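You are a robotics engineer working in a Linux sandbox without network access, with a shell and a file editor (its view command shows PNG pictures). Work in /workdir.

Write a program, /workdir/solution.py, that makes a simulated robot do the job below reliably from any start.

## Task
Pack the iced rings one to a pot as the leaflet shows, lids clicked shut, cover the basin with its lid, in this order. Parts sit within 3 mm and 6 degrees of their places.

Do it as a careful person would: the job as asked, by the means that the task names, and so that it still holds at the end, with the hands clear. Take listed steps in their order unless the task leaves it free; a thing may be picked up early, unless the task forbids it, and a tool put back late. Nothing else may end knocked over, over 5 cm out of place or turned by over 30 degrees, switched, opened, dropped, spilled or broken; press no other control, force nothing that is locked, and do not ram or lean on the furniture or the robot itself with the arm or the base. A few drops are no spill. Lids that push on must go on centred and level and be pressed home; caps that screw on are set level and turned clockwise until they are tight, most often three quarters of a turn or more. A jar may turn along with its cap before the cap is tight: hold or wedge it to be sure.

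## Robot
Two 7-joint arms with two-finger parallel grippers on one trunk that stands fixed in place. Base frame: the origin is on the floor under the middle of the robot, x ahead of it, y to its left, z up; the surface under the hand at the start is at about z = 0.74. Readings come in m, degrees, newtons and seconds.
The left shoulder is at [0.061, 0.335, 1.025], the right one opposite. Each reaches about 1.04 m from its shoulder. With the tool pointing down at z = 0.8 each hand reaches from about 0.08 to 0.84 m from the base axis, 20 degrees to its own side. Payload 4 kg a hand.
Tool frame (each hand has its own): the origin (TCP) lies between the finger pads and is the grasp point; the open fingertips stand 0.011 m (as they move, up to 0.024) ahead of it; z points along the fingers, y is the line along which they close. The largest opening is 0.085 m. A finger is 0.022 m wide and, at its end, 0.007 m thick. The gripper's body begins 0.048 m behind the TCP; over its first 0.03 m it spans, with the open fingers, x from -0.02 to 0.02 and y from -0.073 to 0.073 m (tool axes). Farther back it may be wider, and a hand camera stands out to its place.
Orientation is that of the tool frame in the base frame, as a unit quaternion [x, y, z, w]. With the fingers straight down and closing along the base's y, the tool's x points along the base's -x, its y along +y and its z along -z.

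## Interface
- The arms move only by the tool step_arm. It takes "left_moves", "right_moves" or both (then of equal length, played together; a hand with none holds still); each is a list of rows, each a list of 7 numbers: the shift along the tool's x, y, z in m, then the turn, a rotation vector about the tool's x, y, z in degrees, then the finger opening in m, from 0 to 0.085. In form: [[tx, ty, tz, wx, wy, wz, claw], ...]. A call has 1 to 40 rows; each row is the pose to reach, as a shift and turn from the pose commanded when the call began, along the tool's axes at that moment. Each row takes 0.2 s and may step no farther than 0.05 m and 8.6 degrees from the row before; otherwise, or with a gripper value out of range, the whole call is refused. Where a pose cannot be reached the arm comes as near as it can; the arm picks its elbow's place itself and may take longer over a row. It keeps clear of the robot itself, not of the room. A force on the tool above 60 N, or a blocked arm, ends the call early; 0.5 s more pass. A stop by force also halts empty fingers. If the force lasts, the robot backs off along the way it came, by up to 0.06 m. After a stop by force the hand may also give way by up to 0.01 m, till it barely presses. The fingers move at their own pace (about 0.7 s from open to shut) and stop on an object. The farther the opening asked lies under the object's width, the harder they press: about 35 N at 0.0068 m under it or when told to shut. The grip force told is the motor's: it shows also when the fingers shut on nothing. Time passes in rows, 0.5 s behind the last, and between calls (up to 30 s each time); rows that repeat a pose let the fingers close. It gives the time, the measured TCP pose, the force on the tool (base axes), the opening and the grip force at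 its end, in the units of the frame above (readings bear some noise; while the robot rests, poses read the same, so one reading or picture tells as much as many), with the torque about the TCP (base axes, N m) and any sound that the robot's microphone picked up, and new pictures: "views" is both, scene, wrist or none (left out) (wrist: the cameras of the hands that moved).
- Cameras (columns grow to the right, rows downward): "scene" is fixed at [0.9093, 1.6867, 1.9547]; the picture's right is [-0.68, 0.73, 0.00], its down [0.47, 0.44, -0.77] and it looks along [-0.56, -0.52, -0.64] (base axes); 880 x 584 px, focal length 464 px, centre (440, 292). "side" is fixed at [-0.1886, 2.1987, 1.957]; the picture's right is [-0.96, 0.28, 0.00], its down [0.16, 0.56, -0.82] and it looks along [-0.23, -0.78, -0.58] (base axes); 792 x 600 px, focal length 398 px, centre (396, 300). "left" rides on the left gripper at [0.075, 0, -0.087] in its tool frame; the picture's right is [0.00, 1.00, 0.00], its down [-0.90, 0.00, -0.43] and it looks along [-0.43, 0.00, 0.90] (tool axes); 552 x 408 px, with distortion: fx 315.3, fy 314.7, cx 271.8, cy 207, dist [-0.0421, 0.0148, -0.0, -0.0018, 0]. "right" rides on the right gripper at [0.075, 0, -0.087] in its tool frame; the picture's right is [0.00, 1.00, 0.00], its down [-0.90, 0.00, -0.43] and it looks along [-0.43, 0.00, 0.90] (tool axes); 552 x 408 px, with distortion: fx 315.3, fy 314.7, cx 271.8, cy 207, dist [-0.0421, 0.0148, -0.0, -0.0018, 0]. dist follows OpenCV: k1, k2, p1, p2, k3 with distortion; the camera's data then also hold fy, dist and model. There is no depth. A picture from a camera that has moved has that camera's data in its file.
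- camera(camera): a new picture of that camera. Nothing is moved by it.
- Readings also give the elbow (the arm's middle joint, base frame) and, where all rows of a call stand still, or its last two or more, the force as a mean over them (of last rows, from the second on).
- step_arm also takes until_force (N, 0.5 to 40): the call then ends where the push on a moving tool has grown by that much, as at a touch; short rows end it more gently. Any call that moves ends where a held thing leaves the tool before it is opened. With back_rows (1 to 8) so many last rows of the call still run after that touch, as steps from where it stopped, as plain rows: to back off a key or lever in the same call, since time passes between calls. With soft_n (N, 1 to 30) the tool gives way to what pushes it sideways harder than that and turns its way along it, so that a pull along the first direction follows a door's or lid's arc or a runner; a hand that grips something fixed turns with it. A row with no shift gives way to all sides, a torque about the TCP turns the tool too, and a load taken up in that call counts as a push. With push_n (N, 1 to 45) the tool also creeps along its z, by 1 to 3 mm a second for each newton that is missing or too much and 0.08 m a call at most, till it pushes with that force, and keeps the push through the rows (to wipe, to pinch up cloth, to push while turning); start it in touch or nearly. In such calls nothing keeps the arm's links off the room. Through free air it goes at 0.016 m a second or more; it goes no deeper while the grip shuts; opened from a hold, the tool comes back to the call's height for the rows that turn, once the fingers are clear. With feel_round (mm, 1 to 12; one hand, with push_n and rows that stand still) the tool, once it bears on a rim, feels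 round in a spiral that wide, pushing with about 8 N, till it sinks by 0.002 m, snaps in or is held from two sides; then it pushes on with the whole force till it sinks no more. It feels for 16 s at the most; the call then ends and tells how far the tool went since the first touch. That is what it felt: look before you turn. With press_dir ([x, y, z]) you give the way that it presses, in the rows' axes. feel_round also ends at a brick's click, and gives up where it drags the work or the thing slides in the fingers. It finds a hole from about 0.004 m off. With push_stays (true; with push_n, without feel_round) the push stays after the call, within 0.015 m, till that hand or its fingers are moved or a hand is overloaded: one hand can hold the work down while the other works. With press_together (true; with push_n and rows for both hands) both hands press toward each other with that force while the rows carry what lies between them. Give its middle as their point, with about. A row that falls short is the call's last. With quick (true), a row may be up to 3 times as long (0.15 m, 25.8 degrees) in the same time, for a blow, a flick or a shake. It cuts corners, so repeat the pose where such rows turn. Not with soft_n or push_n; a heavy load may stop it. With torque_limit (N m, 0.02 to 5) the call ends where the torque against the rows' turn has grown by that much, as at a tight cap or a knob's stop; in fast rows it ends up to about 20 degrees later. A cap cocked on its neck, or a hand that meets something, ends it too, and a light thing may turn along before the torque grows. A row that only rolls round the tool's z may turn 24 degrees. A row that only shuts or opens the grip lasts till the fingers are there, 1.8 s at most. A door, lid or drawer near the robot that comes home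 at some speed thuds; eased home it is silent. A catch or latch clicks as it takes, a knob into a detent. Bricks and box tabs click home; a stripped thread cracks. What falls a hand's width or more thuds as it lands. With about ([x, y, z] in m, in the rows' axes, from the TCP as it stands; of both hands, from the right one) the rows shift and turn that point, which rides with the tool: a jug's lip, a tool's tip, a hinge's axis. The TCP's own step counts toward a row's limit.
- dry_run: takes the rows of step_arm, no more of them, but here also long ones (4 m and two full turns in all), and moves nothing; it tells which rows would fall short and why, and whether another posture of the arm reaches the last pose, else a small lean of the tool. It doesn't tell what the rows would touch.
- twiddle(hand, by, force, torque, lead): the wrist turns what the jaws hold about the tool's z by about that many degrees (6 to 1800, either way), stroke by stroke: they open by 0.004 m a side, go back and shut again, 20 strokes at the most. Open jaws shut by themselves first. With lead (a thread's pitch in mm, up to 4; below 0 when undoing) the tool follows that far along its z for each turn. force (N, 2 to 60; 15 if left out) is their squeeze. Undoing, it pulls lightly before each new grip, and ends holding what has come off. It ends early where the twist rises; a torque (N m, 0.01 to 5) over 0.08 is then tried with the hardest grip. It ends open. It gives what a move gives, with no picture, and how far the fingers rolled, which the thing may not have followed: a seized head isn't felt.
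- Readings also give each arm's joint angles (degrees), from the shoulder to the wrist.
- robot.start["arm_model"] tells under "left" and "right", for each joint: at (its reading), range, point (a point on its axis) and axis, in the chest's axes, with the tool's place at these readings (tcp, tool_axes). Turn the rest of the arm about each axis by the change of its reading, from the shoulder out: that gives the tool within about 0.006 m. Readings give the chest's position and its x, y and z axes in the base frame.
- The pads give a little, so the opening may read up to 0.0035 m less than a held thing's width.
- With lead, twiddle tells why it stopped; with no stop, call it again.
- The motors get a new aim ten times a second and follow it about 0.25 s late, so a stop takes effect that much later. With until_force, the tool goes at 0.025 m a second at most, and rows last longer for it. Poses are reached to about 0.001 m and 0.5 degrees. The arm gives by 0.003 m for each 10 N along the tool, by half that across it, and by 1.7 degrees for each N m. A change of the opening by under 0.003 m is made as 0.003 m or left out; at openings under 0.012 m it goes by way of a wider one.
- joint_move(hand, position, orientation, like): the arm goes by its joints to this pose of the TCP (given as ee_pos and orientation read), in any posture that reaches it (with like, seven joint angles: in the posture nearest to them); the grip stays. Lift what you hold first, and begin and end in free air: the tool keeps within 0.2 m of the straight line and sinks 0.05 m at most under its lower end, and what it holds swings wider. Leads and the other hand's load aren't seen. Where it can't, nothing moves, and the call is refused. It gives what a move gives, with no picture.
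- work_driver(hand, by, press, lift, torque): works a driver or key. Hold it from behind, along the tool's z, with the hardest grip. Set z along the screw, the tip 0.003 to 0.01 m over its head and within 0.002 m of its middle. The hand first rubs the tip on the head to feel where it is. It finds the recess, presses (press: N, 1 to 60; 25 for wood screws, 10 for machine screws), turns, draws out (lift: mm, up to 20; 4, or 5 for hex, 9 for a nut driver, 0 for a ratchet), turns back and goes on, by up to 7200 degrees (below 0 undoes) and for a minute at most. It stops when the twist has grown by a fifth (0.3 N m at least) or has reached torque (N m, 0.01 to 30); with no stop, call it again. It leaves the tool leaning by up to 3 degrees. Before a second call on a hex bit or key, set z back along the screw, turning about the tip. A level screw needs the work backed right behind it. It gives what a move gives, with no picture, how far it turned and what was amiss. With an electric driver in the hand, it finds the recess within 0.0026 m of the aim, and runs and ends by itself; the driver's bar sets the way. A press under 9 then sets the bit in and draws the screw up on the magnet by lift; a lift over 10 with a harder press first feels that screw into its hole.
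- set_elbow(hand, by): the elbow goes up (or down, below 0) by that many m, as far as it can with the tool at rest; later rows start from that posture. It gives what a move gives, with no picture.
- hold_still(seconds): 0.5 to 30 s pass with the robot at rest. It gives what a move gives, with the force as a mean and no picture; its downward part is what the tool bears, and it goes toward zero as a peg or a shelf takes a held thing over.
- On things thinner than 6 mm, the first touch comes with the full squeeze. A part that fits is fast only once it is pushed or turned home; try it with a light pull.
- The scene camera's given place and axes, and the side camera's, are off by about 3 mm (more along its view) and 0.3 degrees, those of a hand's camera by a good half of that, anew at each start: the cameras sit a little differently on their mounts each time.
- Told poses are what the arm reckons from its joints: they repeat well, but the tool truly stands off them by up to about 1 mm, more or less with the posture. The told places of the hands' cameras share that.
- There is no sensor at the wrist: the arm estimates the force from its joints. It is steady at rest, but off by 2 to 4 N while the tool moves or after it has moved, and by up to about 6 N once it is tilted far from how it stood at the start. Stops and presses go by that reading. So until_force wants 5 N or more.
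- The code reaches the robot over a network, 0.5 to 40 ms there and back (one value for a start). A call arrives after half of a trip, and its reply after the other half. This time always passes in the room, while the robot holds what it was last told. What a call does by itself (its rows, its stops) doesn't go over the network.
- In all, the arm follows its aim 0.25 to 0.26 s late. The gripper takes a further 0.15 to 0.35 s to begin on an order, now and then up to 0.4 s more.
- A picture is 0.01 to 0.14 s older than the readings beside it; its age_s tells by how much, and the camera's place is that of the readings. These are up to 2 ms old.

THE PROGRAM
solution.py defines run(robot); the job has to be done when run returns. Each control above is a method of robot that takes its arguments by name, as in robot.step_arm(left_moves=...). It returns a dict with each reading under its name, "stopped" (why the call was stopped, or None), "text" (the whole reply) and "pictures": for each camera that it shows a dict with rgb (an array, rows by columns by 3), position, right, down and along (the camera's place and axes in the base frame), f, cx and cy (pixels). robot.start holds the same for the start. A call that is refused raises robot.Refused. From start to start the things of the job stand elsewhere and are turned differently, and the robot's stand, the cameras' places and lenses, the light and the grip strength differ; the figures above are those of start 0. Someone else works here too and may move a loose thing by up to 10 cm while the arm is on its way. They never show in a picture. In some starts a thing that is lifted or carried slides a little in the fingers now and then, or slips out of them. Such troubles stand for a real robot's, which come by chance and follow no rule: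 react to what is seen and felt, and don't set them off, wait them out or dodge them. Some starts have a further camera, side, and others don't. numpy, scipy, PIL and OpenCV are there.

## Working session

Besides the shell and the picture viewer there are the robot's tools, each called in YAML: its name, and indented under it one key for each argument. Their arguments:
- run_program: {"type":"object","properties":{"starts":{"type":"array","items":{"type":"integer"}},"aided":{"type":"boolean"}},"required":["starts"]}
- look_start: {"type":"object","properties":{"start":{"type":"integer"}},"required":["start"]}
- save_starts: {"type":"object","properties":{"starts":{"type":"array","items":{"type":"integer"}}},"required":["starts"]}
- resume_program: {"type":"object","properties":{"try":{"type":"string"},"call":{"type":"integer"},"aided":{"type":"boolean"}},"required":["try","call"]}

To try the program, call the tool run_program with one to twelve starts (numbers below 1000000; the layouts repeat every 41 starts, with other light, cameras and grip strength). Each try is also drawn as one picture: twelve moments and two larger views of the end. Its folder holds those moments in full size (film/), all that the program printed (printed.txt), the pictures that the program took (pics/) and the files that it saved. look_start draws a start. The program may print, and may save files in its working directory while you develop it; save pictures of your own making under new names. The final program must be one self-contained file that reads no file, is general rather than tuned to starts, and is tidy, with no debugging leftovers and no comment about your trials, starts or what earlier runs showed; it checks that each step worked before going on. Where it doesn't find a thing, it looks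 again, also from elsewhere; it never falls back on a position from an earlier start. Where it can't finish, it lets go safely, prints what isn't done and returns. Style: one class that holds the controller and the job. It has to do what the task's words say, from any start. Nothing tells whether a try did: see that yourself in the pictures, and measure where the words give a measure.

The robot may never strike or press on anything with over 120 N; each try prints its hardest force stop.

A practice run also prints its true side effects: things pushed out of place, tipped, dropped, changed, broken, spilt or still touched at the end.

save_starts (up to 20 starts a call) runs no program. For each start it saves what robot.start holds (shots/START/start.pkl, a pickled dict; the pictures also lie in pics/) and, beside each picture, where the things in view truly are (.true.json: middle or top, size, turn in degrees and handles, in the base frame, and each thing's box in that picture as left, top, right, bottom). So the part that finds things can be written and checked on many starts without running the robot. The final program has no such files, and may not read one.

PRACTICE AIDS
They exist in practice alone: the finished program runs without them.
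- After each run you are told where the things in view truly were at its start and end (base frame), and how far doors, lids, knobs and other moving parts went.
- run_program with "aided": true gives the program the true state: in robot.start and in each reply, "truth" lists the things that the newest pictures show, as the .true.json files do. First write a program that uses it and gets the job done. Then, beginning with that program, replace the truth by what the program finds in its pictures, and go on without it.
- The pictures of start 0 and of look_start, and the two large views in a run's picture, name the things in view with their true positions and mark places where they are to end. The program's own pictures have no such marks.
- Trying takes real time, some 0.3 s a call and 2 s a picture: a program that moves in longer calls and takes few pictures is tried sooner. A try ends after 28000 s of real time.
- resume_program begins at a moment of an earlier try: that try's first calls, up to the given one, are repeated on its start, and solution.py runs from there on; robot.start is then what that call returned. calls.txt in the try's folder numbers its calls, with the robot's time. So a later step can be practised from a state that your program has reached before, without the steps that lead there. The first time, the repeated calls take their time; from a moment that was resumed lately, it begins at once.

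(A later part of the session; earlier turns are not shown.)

View /workdir/v/s1.png

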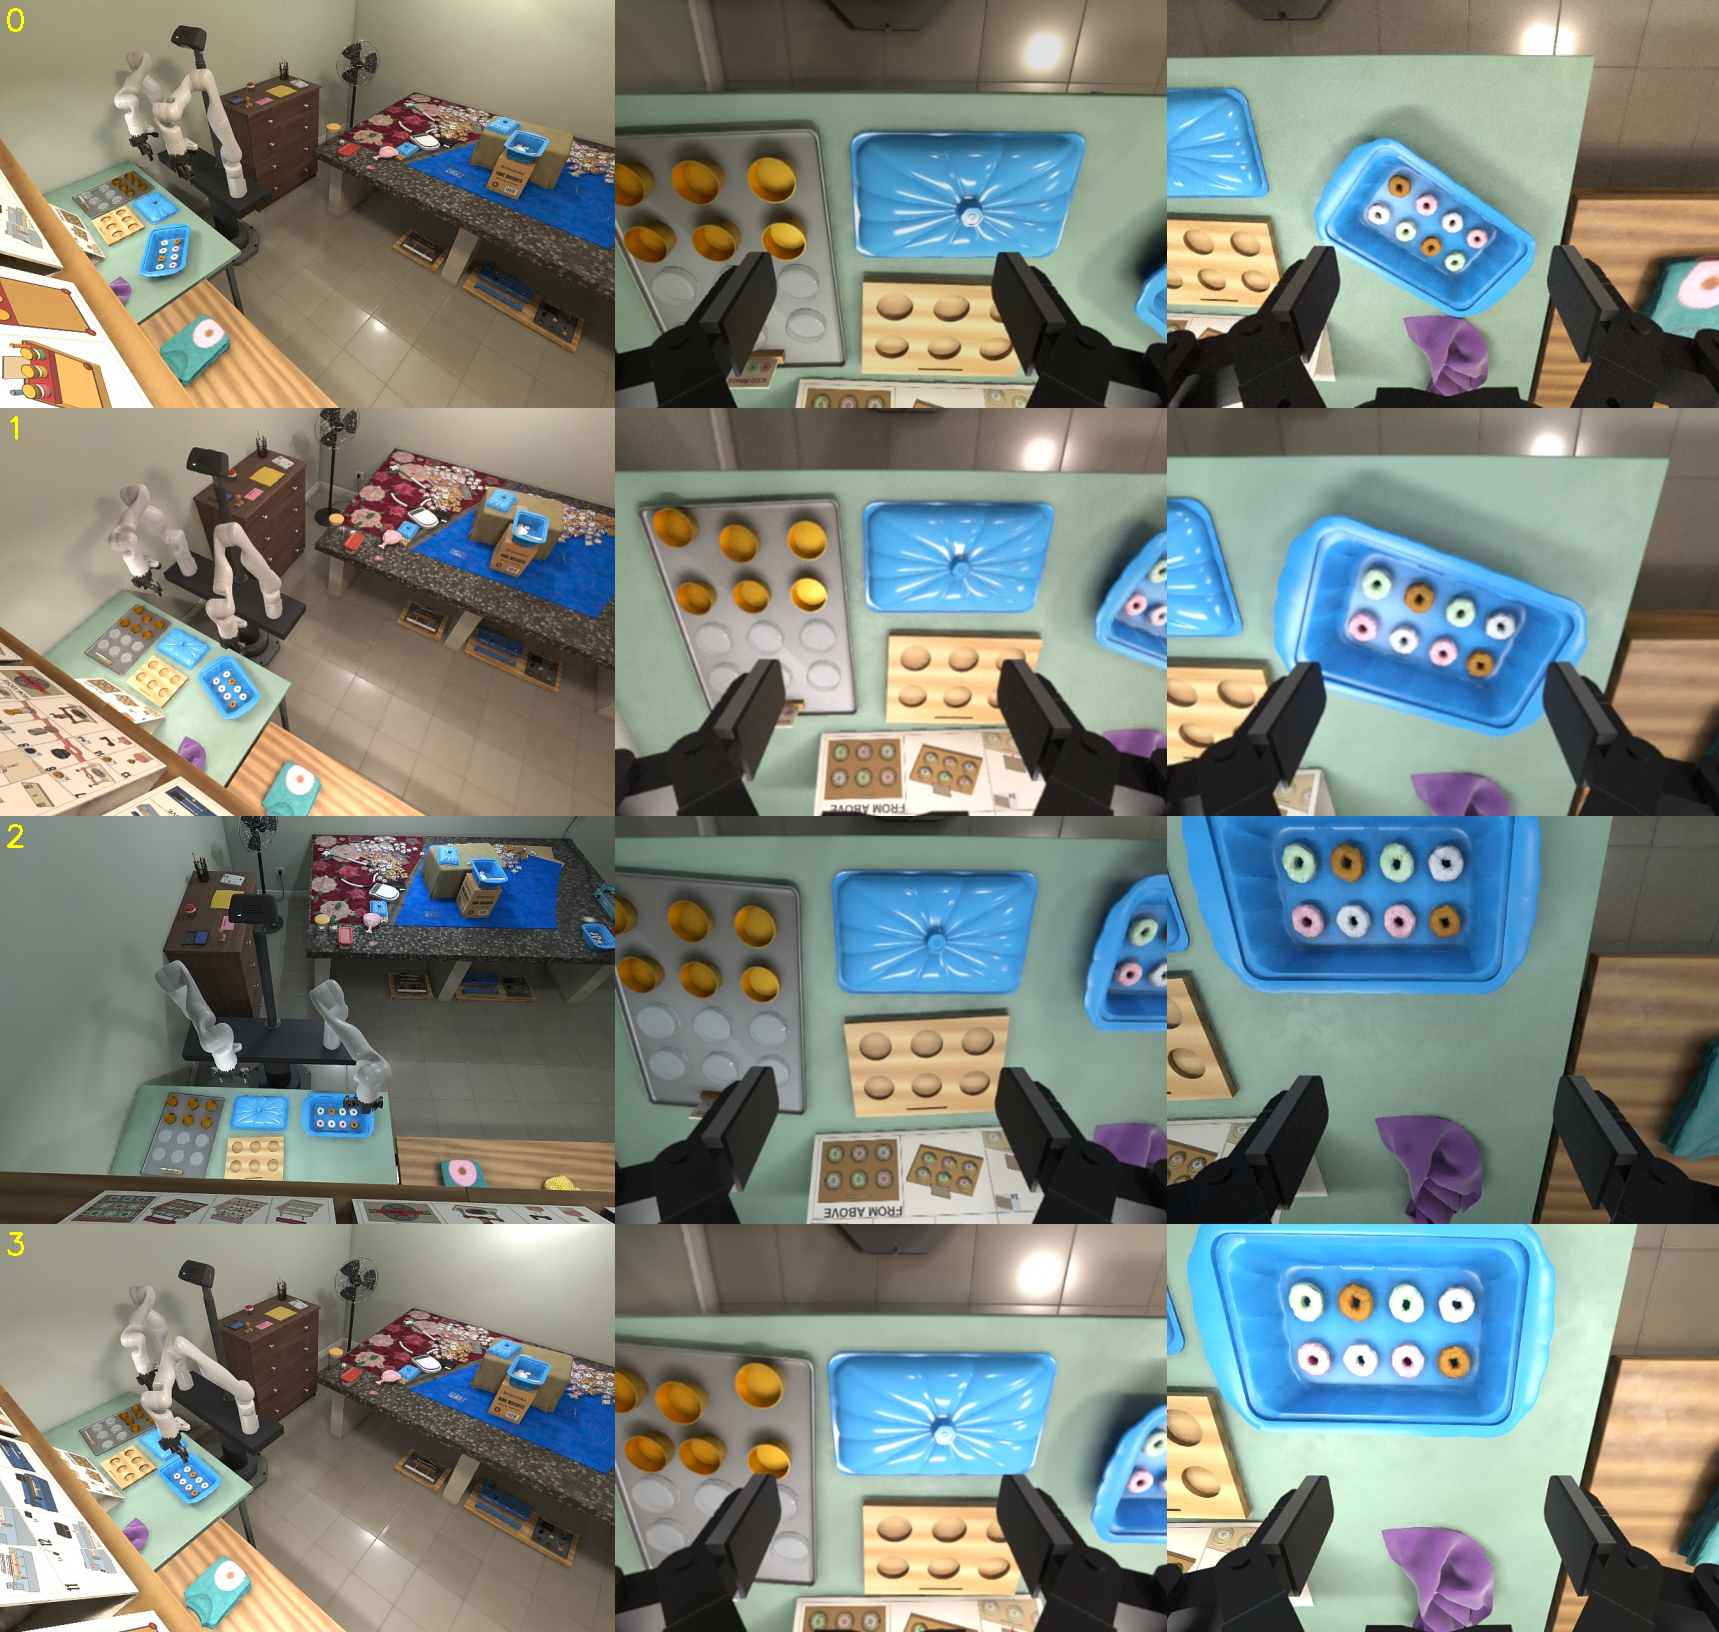

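View /workdir/v/s2.png

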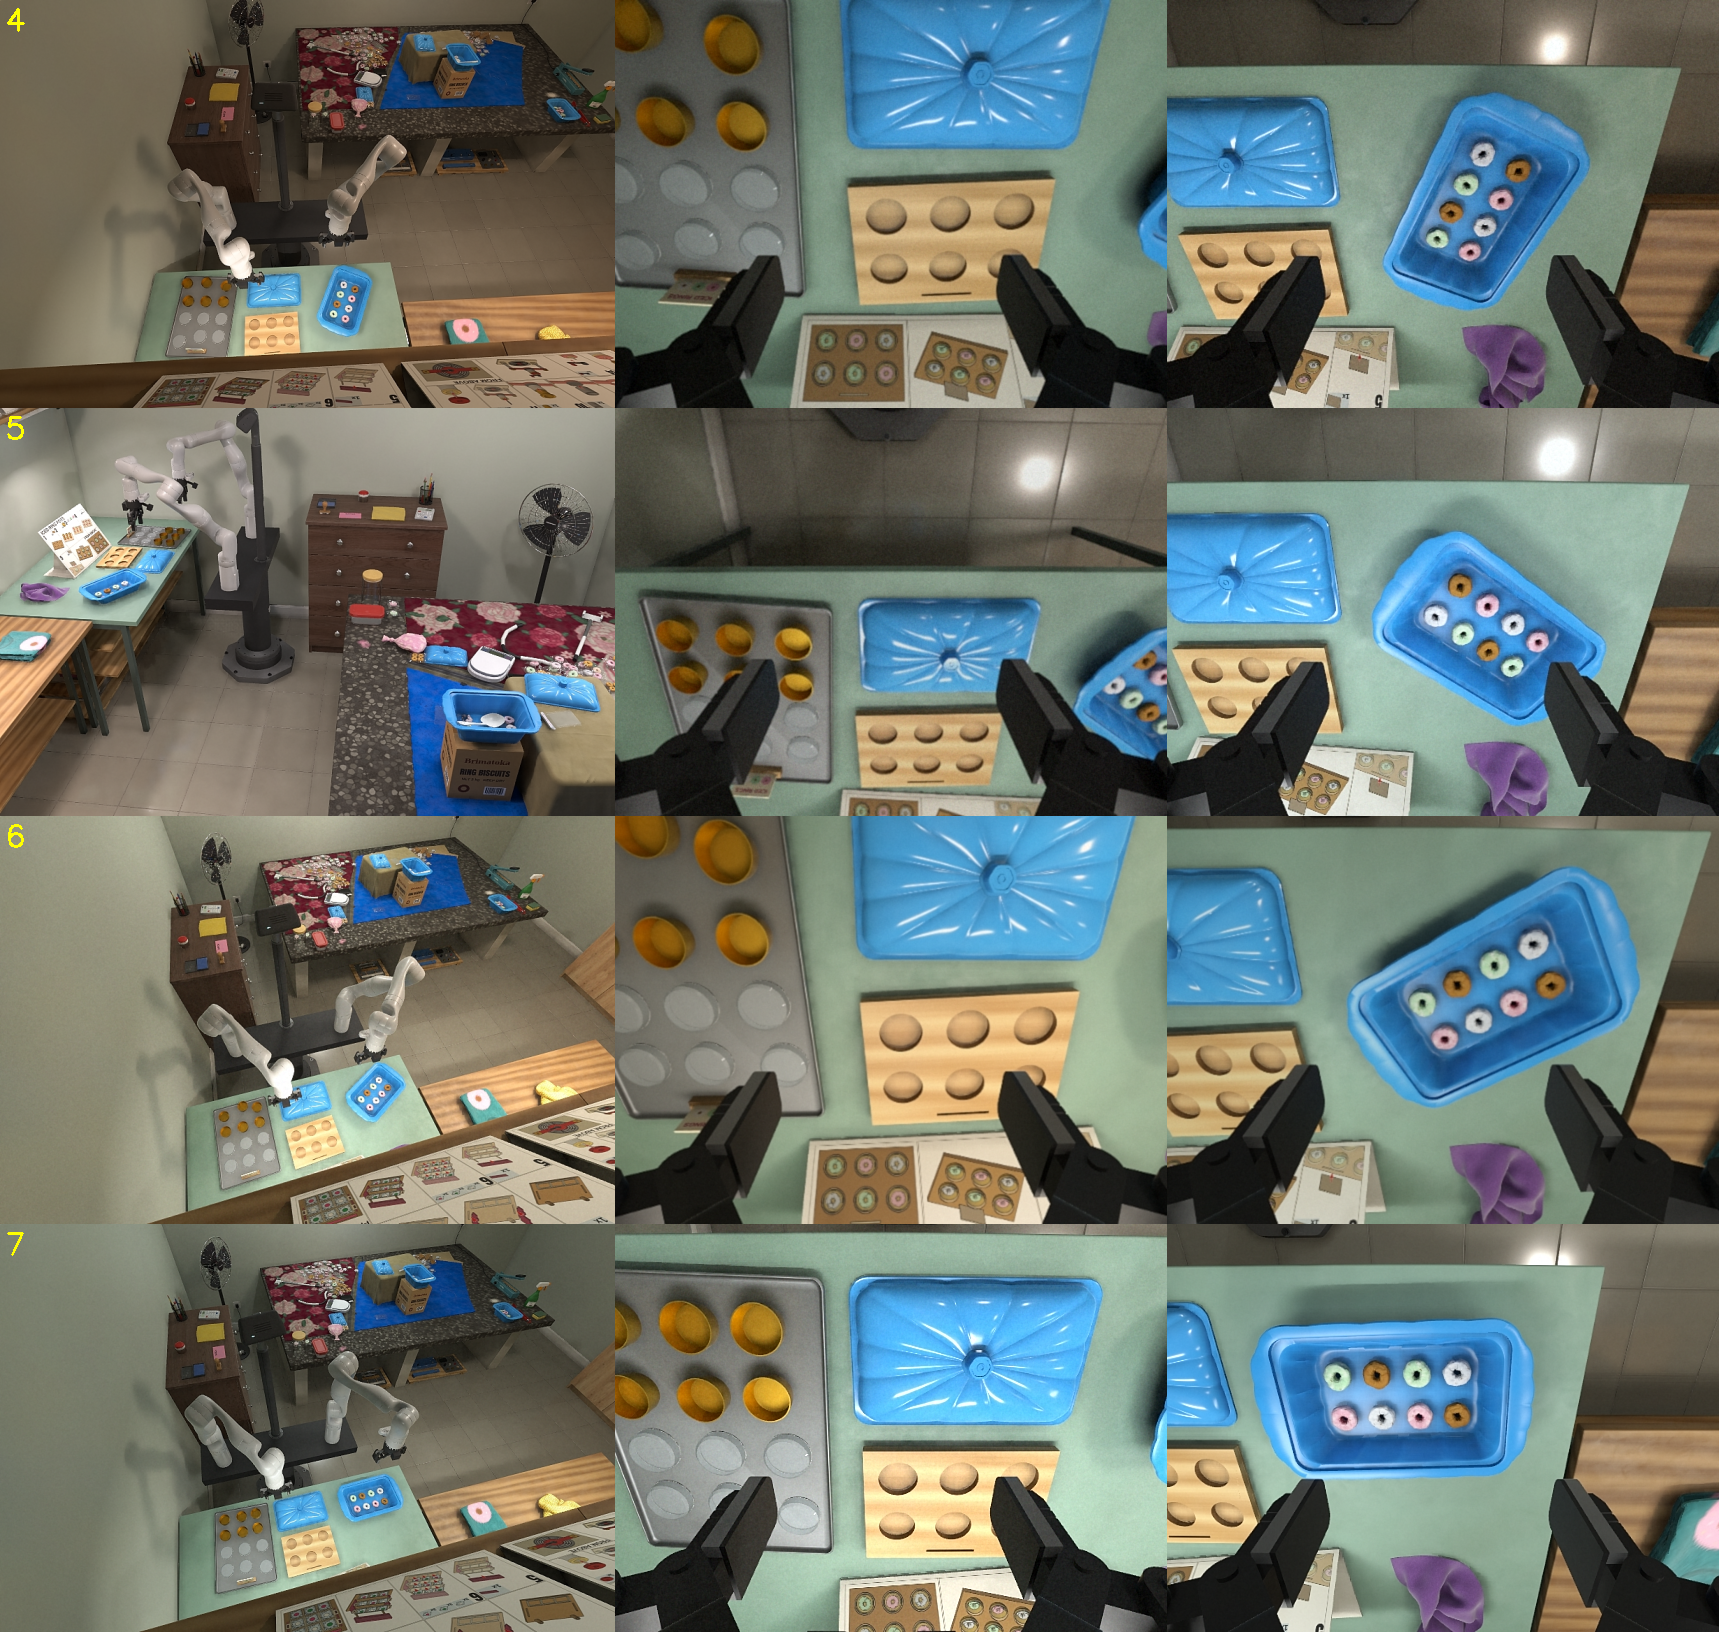

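View /workdir/v/s3.png

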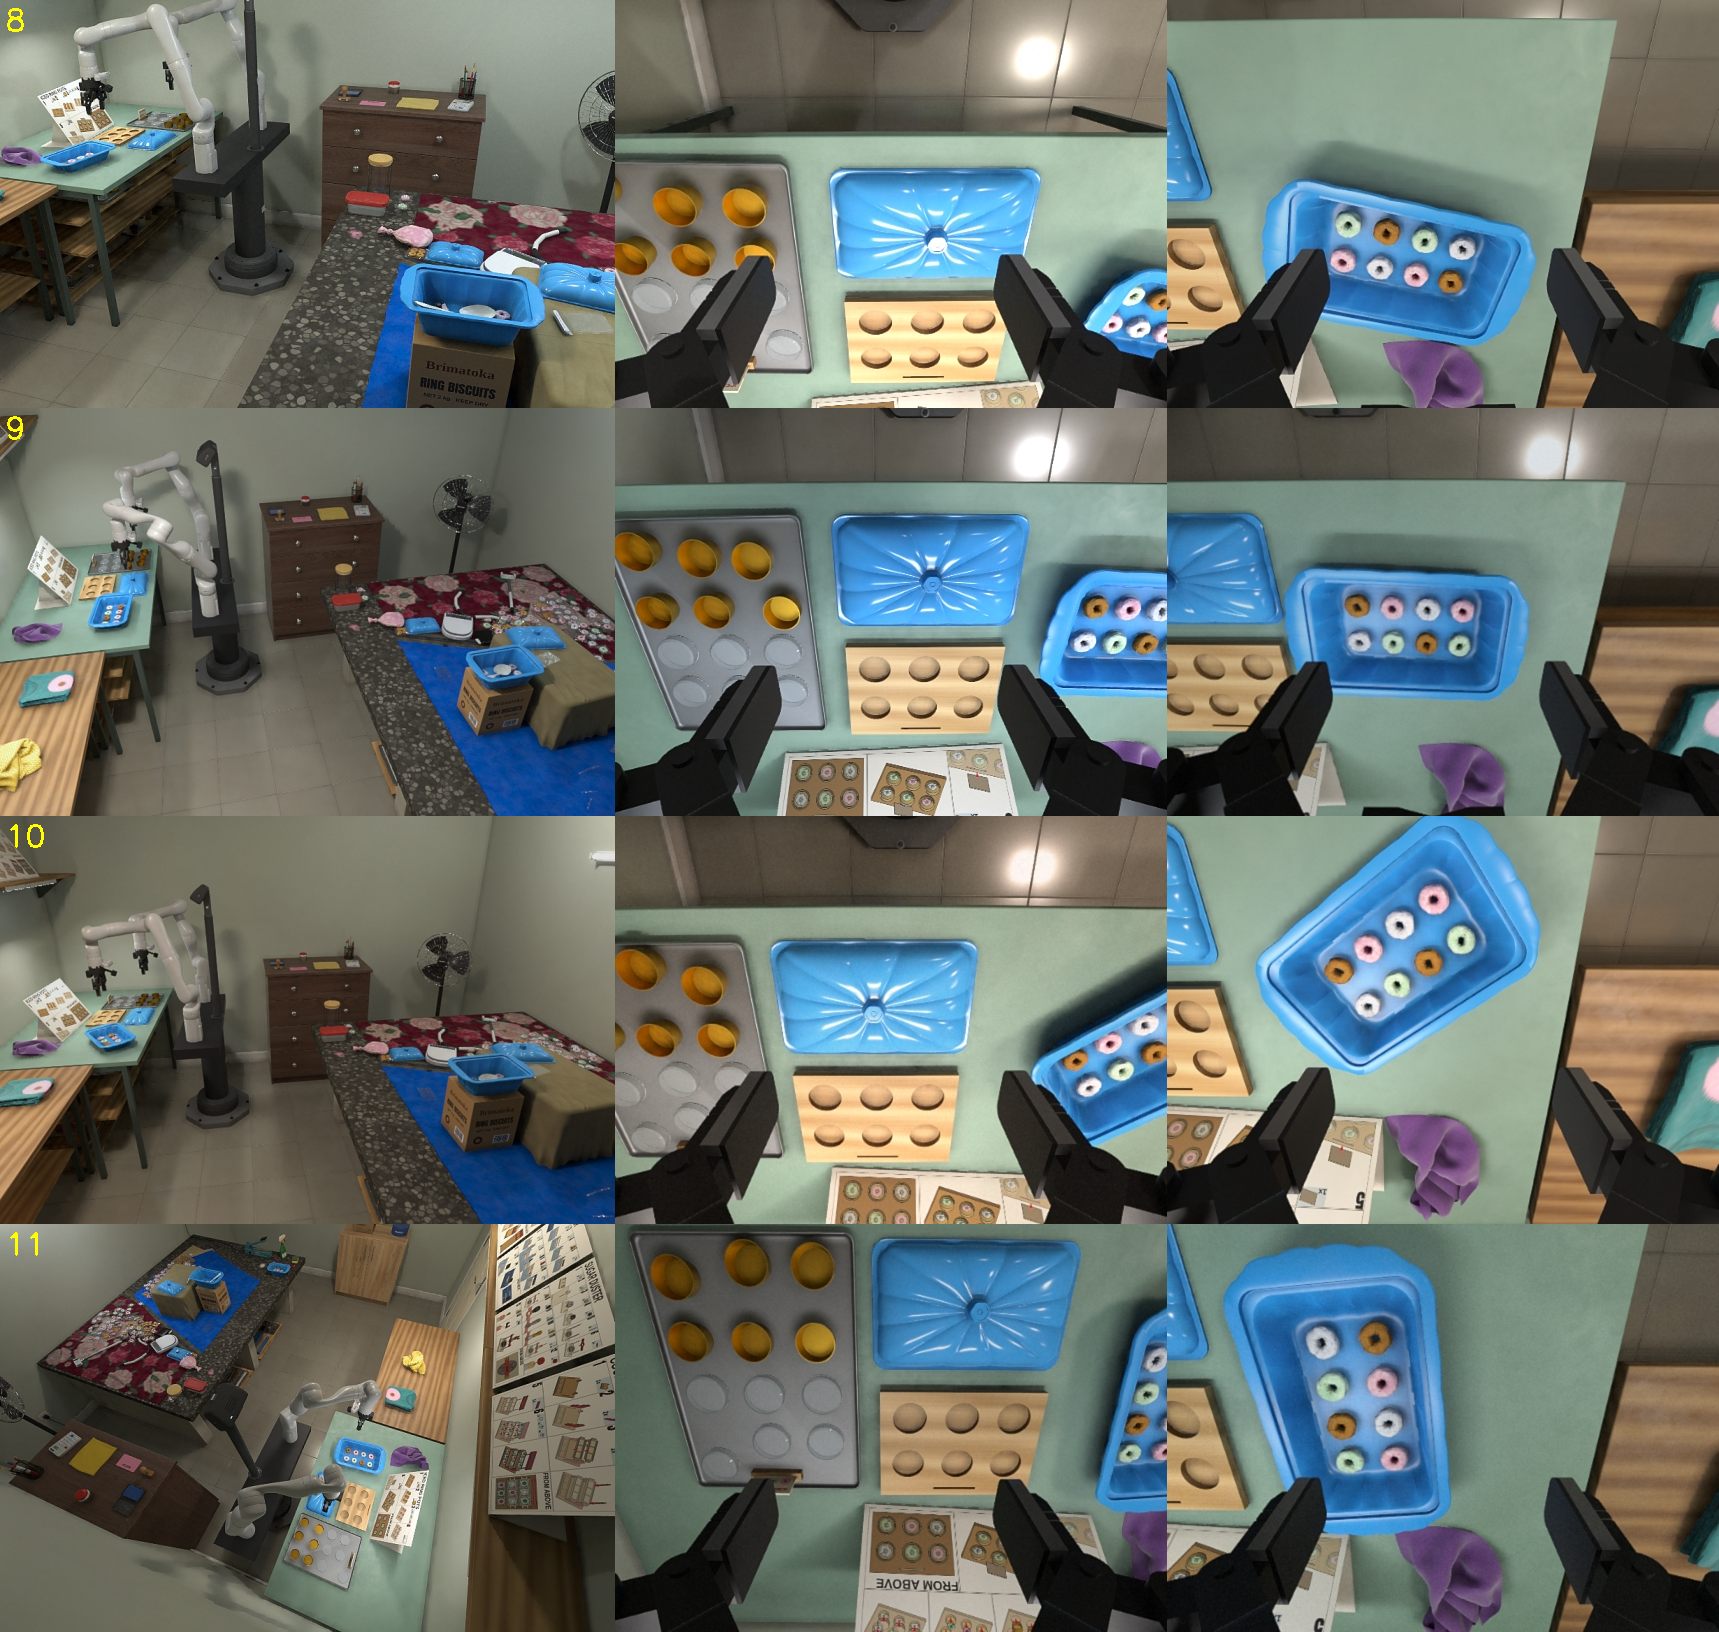

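```bash
cd /workdir; cat > dev/base.py <<'E'
import numpy as np, cv2, pickle, json
from scipy.spatial.transform import Rotation as Rot

def down(yaw=0.0, pitch=0.0, roll=0.0):
    """tool down; yaw about base z; pitch>0 leans fingers to +x (before yaw)"""
    R0=np.array([[-1,0,0],[0,1,0],[0,0,-1.]])
    return (Rot.from_euler('z',yaw,degrees=True)*Rot.from_euler('y',-pitch,degrees=True)*Rot.from_euler('x',roll,degrees=True)).as_matrix()@R0

class B:
    def __init__(s,robot):
        s.r=robot; s.last=robot.start; s.n=0
        s.cmd={h:s.meas(h) for h in('left','right')}
        s.w={h:min(0.085,s.last[h+'_width']) for h in('left','right')}
    def meas(s,h):
        return np.array(s.last[h+'_ee_pos'],float),Rot.from_quat(s.last[h+'_orientation']).as_matrix()
    def rows(s,h,way,step=0.04,ang=7.5):
        p0,R0=s.cmd[h]; p,R,w=p0,R0,s.w[h]; out=[]
        for (q,Q,ww,*st) in way:
            q=p if q is None else np.array(q,float); Q=R if Q is None else Q; ww=w if ww is None else ww
            rv=Rot.from_matrix(R.T@Q).as_rotvec()
            n=max(1,int(np.ceil(max(np.linalg.norm(q-p)/(st[0] if st else step),np.degrees(np.linalg.norm(rv))/ang))))
            for i in range(1,n+1):
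                pi=p+(q-p)*i/n; Ri=R@Rot.from_rotvec(rv*i/n).as_matrix()
                out.append((pi,Ri,ww))
            p,R,w=q,Q,ww
        return out
    def go(s,h,way,views='none',step=0.04,**kw):
        pts=s.rows(h,way,step)
        while pts:
            ch,pts=pts[:40],pts[40:]
            p0,R0=s.cmd[h]
            rows=[[*map(float,R0.T@(p-p0)),*map(float,Rot.from_matrix(R0.T@R).as_rotvec(degrees=True)),float(w)] for p,R,w in ch]
            s.last=s.r.step_arm(**{h+'_moves':rows},views=views if not pts else 'none',**kw)
            s.w[h]=ch[-1][2]
            if s.last['stopped'] or kw:
                s.cmd[h]=s.meas(h)
                if s.last['stopped']: print('STOP',s.last['stopped']); break
            else: s.cmd[h]=ch[-1][:2]
        p,R=s.meas(h)
        print(h,'t',s.last['time_s'],'p',p.round(4),'err',((p-s.cmd[h][0])*1000).round(1),'ang',np.degrees(Rot.from_matrix(s.cmd[h][1].T@R).magnitude()).round(2),'F',s.last[h+'_contact_force'],'w',s.last[h+'_width'],s.last[h+'_finger_force'],'q',s.last[h+'_joint angles'],[l for l in s.last['text'].split('\n') if not l.startswith(('left_','right_','chest','time_s','pictures'))])
        return s.last
    def save(s,name,res=None):
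        res=res or s.last
        pickle.dump(res,open(name+'.pkl','wb'))
E
cat > dev/e1.py <<'E'
def run(robot):
    b=B(robot)
    T=robot.start['truth']; print(json.dumps(T)[:3000])
    b.go('left',[([0.45,0.5,1.1],down(),None)])
    for i,(p,R) in enumerate([([0.62,0.08,1.05],down(0,20)),([0.72,0.02,0.97],down(0,20)),([0.72,0.16,0.97],down(0,20)),([0.78,0.02,1.05],down(0,20)),([0.78,0.16,1.05],down(0,20)),
        ([0.70,0.08,0.92],down(0,-15)),([0.55,-0.22,0.95],down(0,-15)),([0.66,-0.21,0.84],down(0,20)),([0.582,-0.13,0.82],down()),([0.503,-0.132,0.82],down()),([0.45,0.08,0.95],down(0,0))]):
        b.go('right',[(p,R,None)],views='wrist'); b.save(f'r{i}')
    b.go('right',[([0.4,-0.2,1.0],down(),None)])
    for i,(p,R) in enumerate([([0.6,0.48,1.0],down(0,-15)),([0.6,0.48,0.88],down(0,0))]):
        b.go('left',[(p,R,None)],views='wrist'); b.save(f'l{i}')
E
cat dev/base.py dev/e1.py > solution.py
```

```text
(no output)
```

run_program:
  starts: [0]
  aided: true

```text
start 0: the program ran to its end; ended at 28 s after 15 calls; force stops 0; side effects: none; picture: runs/004_start0/film.png
truly, at the start (base frame, m): filling board middle [0.67, 0.081, 0.748], turned -92.0 degrees; biscuit pot middle [0.424, -0.135, 0.756], turned -88.0 degrees; iced ring middle [0.552, 0.472, 0.75], turned 143.0 degrees; biscuit pot middle [0.427, -0.221, 0.756], turned -88.0 degrees; iced ring middle [0.663, 0.519, 0.75], turned -167.0 degrees; biscuit pot middle [0.43, -0.307, 0.756], turned -88.0 degrees; iced ring middle [0.584, 0.514, 0.75], turned -117.0 degrees; biscuit pot middle [0.503, -0.132, 0.756], turned -88.0 degrees; iced ring middle [0.569, 0.395, 0.75], turned -67.0 degrees; biscuit pot middle [0.506, -0.218, 0.756], turned -88.0 degrees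; iced ring middle [0.615, 0.555, 0.75], turned -17.0 degrees; biscuit pot middle [0.509, -0.304, 0.756], turned -88.0 degrees; iced ring middle [0.6, 0.436, 0.75], turned 33.0 degrees; flavour sign middle [0.727, -0.211, 0.774], turned -88.0 degrees; pot lid middle [0.582, -0.13, 0.752], turned -88.0 degrees; pot lid middle [0.585, -0.216, 0.752], turned -88.0 degrees
truly, at the end (base frame, m): filling board middle [0.67, 0.081, 0.748], turned -92.0 degrees; biscuit pot middle [0.424, -0.135, 0.756], turned -88.0 degrees; iced ring middle [0.552, 0.472, 0.75], turned 143.0 degrees; biscuit pot middle [0.427, -0.221, 0.756], turned -88.0 degrees; iced ring middle [0.663, 0.519, 0.75], turned -167.0 degrees; biscuit pot middle [0.43, -0.307, 0.756], turned -88.0 degrees; iced ring middle [0.584, 0.514, 0.75], turned -117.0 degrees; biscuit pot middle [0.503, -0.132, 0.756], turned -88.0 degrees; iced ring middle [0.569, 0.395, 0.75], turned -67.0 degrees; biscuit pot middle [0.506, -0.218, 0.756], turned -88.0 degrees; iced ring middle [0.615, 0.555, 0.75], turned -17.0 degrees; biscuit pot middle [0.509, -0.304, 0.756], turned -88.0 degrees; iced ring middle [0.6, 0.436, 0.75], turned 33.0 degrees; flavour sign middle [0.727, -0.211, 0.774], turned -88.0 degrees; pot lid middle [0.582, -0.13, 0.752], turned -88.0 degrees; pot lid middle [0.585, -0.216, 0.752], turned -88.0 degrees
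] err [ -17.1 -167.2  -18.4] ang 1.14 F [-0.4, -0.1, -0.5] w 0.0851 0.1 q [28.5, 65.1, 12.1, 2.3, -2.6, 93.6, 154.0] ['right hand out of reach, approached as far as the arm can: row 1 (row 1: joint 4 at its end (1 is at the shoulder); short by 0.024 m and 0.0 degrees)', "right joints allow a turn about the tool's z of: [330.0, -20.0]"]
right t 12.8 p [ 0.7463 -0.0242  1.0032] err [  46.3 -104.2   83.2] ang 29.48 F [-0.7, -0.4, -0.5] w 0.0851 0.0 q [26.7, 66.5, 17.8, 2.3, -11.6, 98.0, 155.6] ['right hand out of reach, approached as far as the arm can: row 2 (row 2: joint 4 at its end (1 is at the shoulder); short by 0.033 m and 7.0 degrees)', "right joints allow a turn about the tool's z of: [330.0, -10.0]"]
right t 15.9 p [ 0.6014 -0.3243  0.9539] err [  51.4 -104.3    3.9] ang 29.37 F [-1.0, 0.0, -1.6] w 0.0851 0.0 q [-10.8, 27.6, -16.4, 91.2, 10.3, 48.0, 171.3] ["right joints allow a turn about the tool's z of: [360.0, -40.0]"]
right t 17.6 p [ 0.7521 -0.3128  0.9114] err [  92.1 -102.8   71.4] ang 29.45 F [-1.8, 0.4, -0.9] w 0.0851 0.1 q [10.8, 38.2, 14.0, 103.2, 32.3, -12.3, 141.6] ["right joints allow a turn about the tool's z of: [360.0, -170.0]"]
right t 19.4 p [ 0.6937 -0.2336  0.857 ] err [ 111.7 -103.6   37. ] ang 29.19 F [-0.9, 1.5, -0.4] w 0.0851 0.1 q [5.2, 40.2, -8.8, 94.9, 32.7, 18.9, 141.0] ["right joints allow a turn about the tool's z of: [360.0, -60.0]"]
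right t 20.4 p [ 0.6246 -0.234   0.8192] err [ 121.6 -102.    -0.8] ang 29.45 F [-0.5, -0.2, -0.4] w 0.0851 0.1 q [16.3, 37.9, 5.6, 110.7, 36.8, 3.3, 131.2] ["right joints allow a turn about the tool's z of: [360.0, -80.0]"]
right t 22.4 p [ 0.5136 -0.0241  0.9076] err [  63.6 -104.1  -42.4] ang 29.19 F [0.6, 0.0, -1.2] w 0.0851 0.1 q [54.7, 28.6, 14.0, 105.6, 28.5, 27.3, 113.2] ["right joints allow a turn about the tool's z of: [360.0, -90.0]"]
right t 25.5 p [ 0.447  -0.3051  0.9236] err [  47.  -105.1  -76.4] ang 29.19 F [-0.3, 1.0, -1.1] w 0.0851 0.0 q [0.3, 6.4, -5.0, 136.1, 16.3, 8.7, 159.5] ["right joints allow a turn about the tool's z of: [360.0, -80.0]"]
left t 27.2 p [0.5998 0.4798 0.9994] err [-0.2 -0.2 -0.6] ang 0.07 F [-1.2, -1.0, 0.6] w 0.0851 0.1 q [-2.6, 51.8, 36.1, 40.3, -21.1, 107.0, -153.7] ["left joints allow a turn about the tool's z of: [350.0, -30.0]"]
left t 28.5 p [0.5995 0.4807 0.8795] err [-0.5  0.7 -0.5] ang 0.32 F [-2.6, 1.1, -0.4] w 0.0851 0.0 q [11.2, 50.5, 53.8, 77.3, -40.7, 72.1, -135.4] ["left joints allow a turn about the tool's z of: [360.0, -50.0]"]
```

```bash
cd /workdir; cut -c1-700 runs/004_start0/printed.txt | tail -n +2 | head -8; ls runs/004_start0 runs/004_start0/*/; cat runs/004_start0/calls.txt | cut -c1-200; python3 - <<'E'
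import pickle,cv2,numpy as np
ims=[]
for n in ['r0','r1','r2','r3','r4','r5','r6','r7','r8','r9','r10','l0']:
    d=pickle.load(open(f'runs/004_start0/{n}.pkl','rb'))
    p=d['pictures']['right' if n[0]=='r' else 'left']['rgb'][::-1,::-1]
    ims.append(p)
cv2.imwrite('v/a.png',np.vstack([np.hstack(ims[i:i+3]) for i in range(0,12,3)])[:,:,::-1])
print(d['text']); print(d.keys())
E
```

```text
left t 1.3 p [0.4505 0.5    1.0995] err [ 0.5  0.  -0.5] ang 0.16 F [-1.8, 0.2, 1.2] w 0.0851 0.1 q [5.2, 17.3, 40.8, 79.4, -11.2, 87.3, -145.1] ["left joints allow a turn about the tool's z of: [340.0, -70.0]"]
right t 3.2 p [0.6205 0.0792 1.0491] err [ 0.5 -0.8 -0.9] ang 0.32 F [-1.8, -0.1, -1.7] w 0.0851 0.0 q [43.0, 45.3, 3.6, 41.0, 10.4, 78.9, 138.5] ["right joints allow a turn about the tool's z of: [330.0, -40.0]"]
right t 4.5 p [0.7201 0.0206 0.9702] err [0.1 0.6 0.2] ang 0.25 F [-0.9, 1.1, -0.5] w 0.0851 0.2 q [32.6, 54.3, 1.7, 37.3, 9.3, 71.5, 146.7] ["right joints allow a turn about the tool's z of: [340.0, -30.0]"]
right t 6.6 p [0.7191 0.095  0.9692] err [ -0.9 -65.   -0.8] ang 0.22 F [-0.2, 0.7, -1.5] w 0.0851 0.1 q [37.4, 70.8, 2.6, 1.1, 9.3, 91.6, 144.7] ['right hand out of reach, approached as far as the arm can: row 3 (row 3: joint 4 at its end (1 is at the shoulder); short by 0.03 m and 0.0 degrees)', "right joints allow a turn about the tool's z of: [320.0, -30.0]"]
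right t 9.3 p [ 0.765  -0.0178  1.0325] err [-15.  -37.8 -17.5] ang 0.67 F [-0.1, 0.3, -1.7] w 0.0851 0.0 q [27.7, 65.1, 9.9, 2.1, -0.6, 94.2, 154.9] ['right hand out of reach, approached as far as the arm can: row 5 (row 5: joint 4 at its end (1 is at the shoulder); short by 0.035 m and 0.0 degrees)', "right joints allow a turn about the tool's z of: [330.0, -20.0]"]
right t 11.0 p [ 0.7629 -0.0072  1.0316] err [ -17.1 -167.2  -18.4] ang 1.14 F [-0.4, -0.1, -0.5] w 0.0851 0.1 q [28.5, 65.1, 12.1, 2.3, -2.6, 93.6, 154.0] ['right hand out of reach, approached as far as the arm can: row 1 (row 1: joint 4 at its end (1 is at the shoulder); short by 0.024 m and 0.0 degrees)', "right joints allow a turn about the tool's z of: [330.0, -20.0]"]
right t 12.8 p [ 0.7463 -0.0242  1.0032] err [  46.3 -104.2   83.2] ang 29.48 F [-0.7, -0.4, -0.5] w 0.0851 0.0 q [26.7, 66.5, 17.8, 2.3, -11.6, 98.0, 155.6] ['right hand out of reach, approached as far as the arm can: row 2 (row 2: joint 4 at its end (1 is at the shoulder); short by 0.033 m and 7.0 degrees)', "right joints allow a turn about the tool's z of: [330.0, -10.0]"]
right t 15.9 p [ 0.6014 -0.3243  0.9539] err [  51.4 -104.3    3.9] ang 29.37 F [-1.0, 0.0, -1.6] w 0.0851 0.0 q [-10.8, 27.6, -16.4, 91.2, 10.3, 48.0, 171.3] ["right joints allow a turn about the tool's z of: [360.0, -40.0]"]
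runs/004_start0:
calls.txt
film
film.png
l0.pkl
l1.pkl
pics
printed.txt
r0.pkl
r1.pkl
r10.pkl
r2.pkl
r3.pkl
r4.pkl
r5.pkl
r6.pkl
r7.pkl
r8.pkl
r9.pkl
solution.py

runs/004_start0/film/:
00_0s.png
01_0s.png
02_7s.png
03_7s.png
04_13s.png
05_13s.png
06_19s.png
07_19s.png
08_26s.png
09_26s.png
10_28s.png
11_28s.png

runs/004_start0/pics/:
000_left.json
000_left.png
000_right.json
000_right.png
000_scene.json
000_scene.png
000_side.json
000_side.png
002_right.json
002_right.png
003_right.json
003_right.png
004_right.json
004_right.png
006_right.json
006_right.png
007_right.json
007_right.png
008_right.json
008_right.png
010_right.json
010_right.png
011_right.json
011_right.png
012_right.json
012_right.png
014_right.json
014_right.png
015_right.json
015_right.png
018_left.json
018_left.png
019_left.json
019_left.png
1 1.3 s step_arm
2 3.2 s step_arm
3 4.5 s step_arm
4 6.6 s step_arm
5 9.3 s step_arm
6 11.0 s step_arm
7 12.8 s step_arm
8 15.9 s step_arm
9 17.6 s step_arm
10 19.4 s step_arm
11 20.4 s step_arm
12 22.4 s step_arm
13 25.5 s step_arm
14 27.2 s step_arm
15 28.5 s step_arm
time_s: 27.2
left_ee_pos: [0.5998, 0.4798, 0.9994]
left_orientation: [0.0, 0.992, 0.0, -0.13]
left_contact_force: [-1.2, -1.0, 0.6]
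left_wrist_torque: [0.08, -0.11, -0.17]
left_width: 0.0851
left_finger_force: 0.1
left_joint angles: [-2.6, 51.8, 36.1, 40.3, -21.1, 107.0, -153.7]
left_elbow: [0.3919, 0.352, 1.282]
right_ee_pos: [0.4466, -0.3049, 0.9236]
right_orientation: [-0.001, 0.968, 0.006, 0.252]
right_contact_force: [0.3, 0.3, -0.7]
right_wrist_torque: [0.01, -0.23, -0.02]
right_width: 0.0851
right_finger_force: 0.1
right_joint angles: [0.6, 6.3, -4.8, 136.2, 16.5, 8.6, 159.2]
right_elbow: [0.1059, -0.3349, 1.4428]
left joints allow a turn about the tool's z of: [350.0, -30.0]
chest position: [0.0001, -0.0001, 1.0249]
chest axes: [[1.0, -0.0001, 0.0], [0.0001, 1.0, 0.0], [0.0, 0.0, 1.0]]
dict_keys(['stopped', 'text', 'time_s', 'left_ee_pos', 'left_orientation', 'left_contact_force', 'left_wrist_torque', 'left_width', 'left_finger_force', 'left_joint angles', 'left_elbow', 'right_ee_pos', 'right_orientation', 'right_contact_force', 'right_wrist_torque', 'right_width', 'right_finger_force', 'right_joint angles', 'right_elbow', "left joints allow a turn about the tool's z of", 'chest position', 'chest axes', 'truth', 'pictures'])
```

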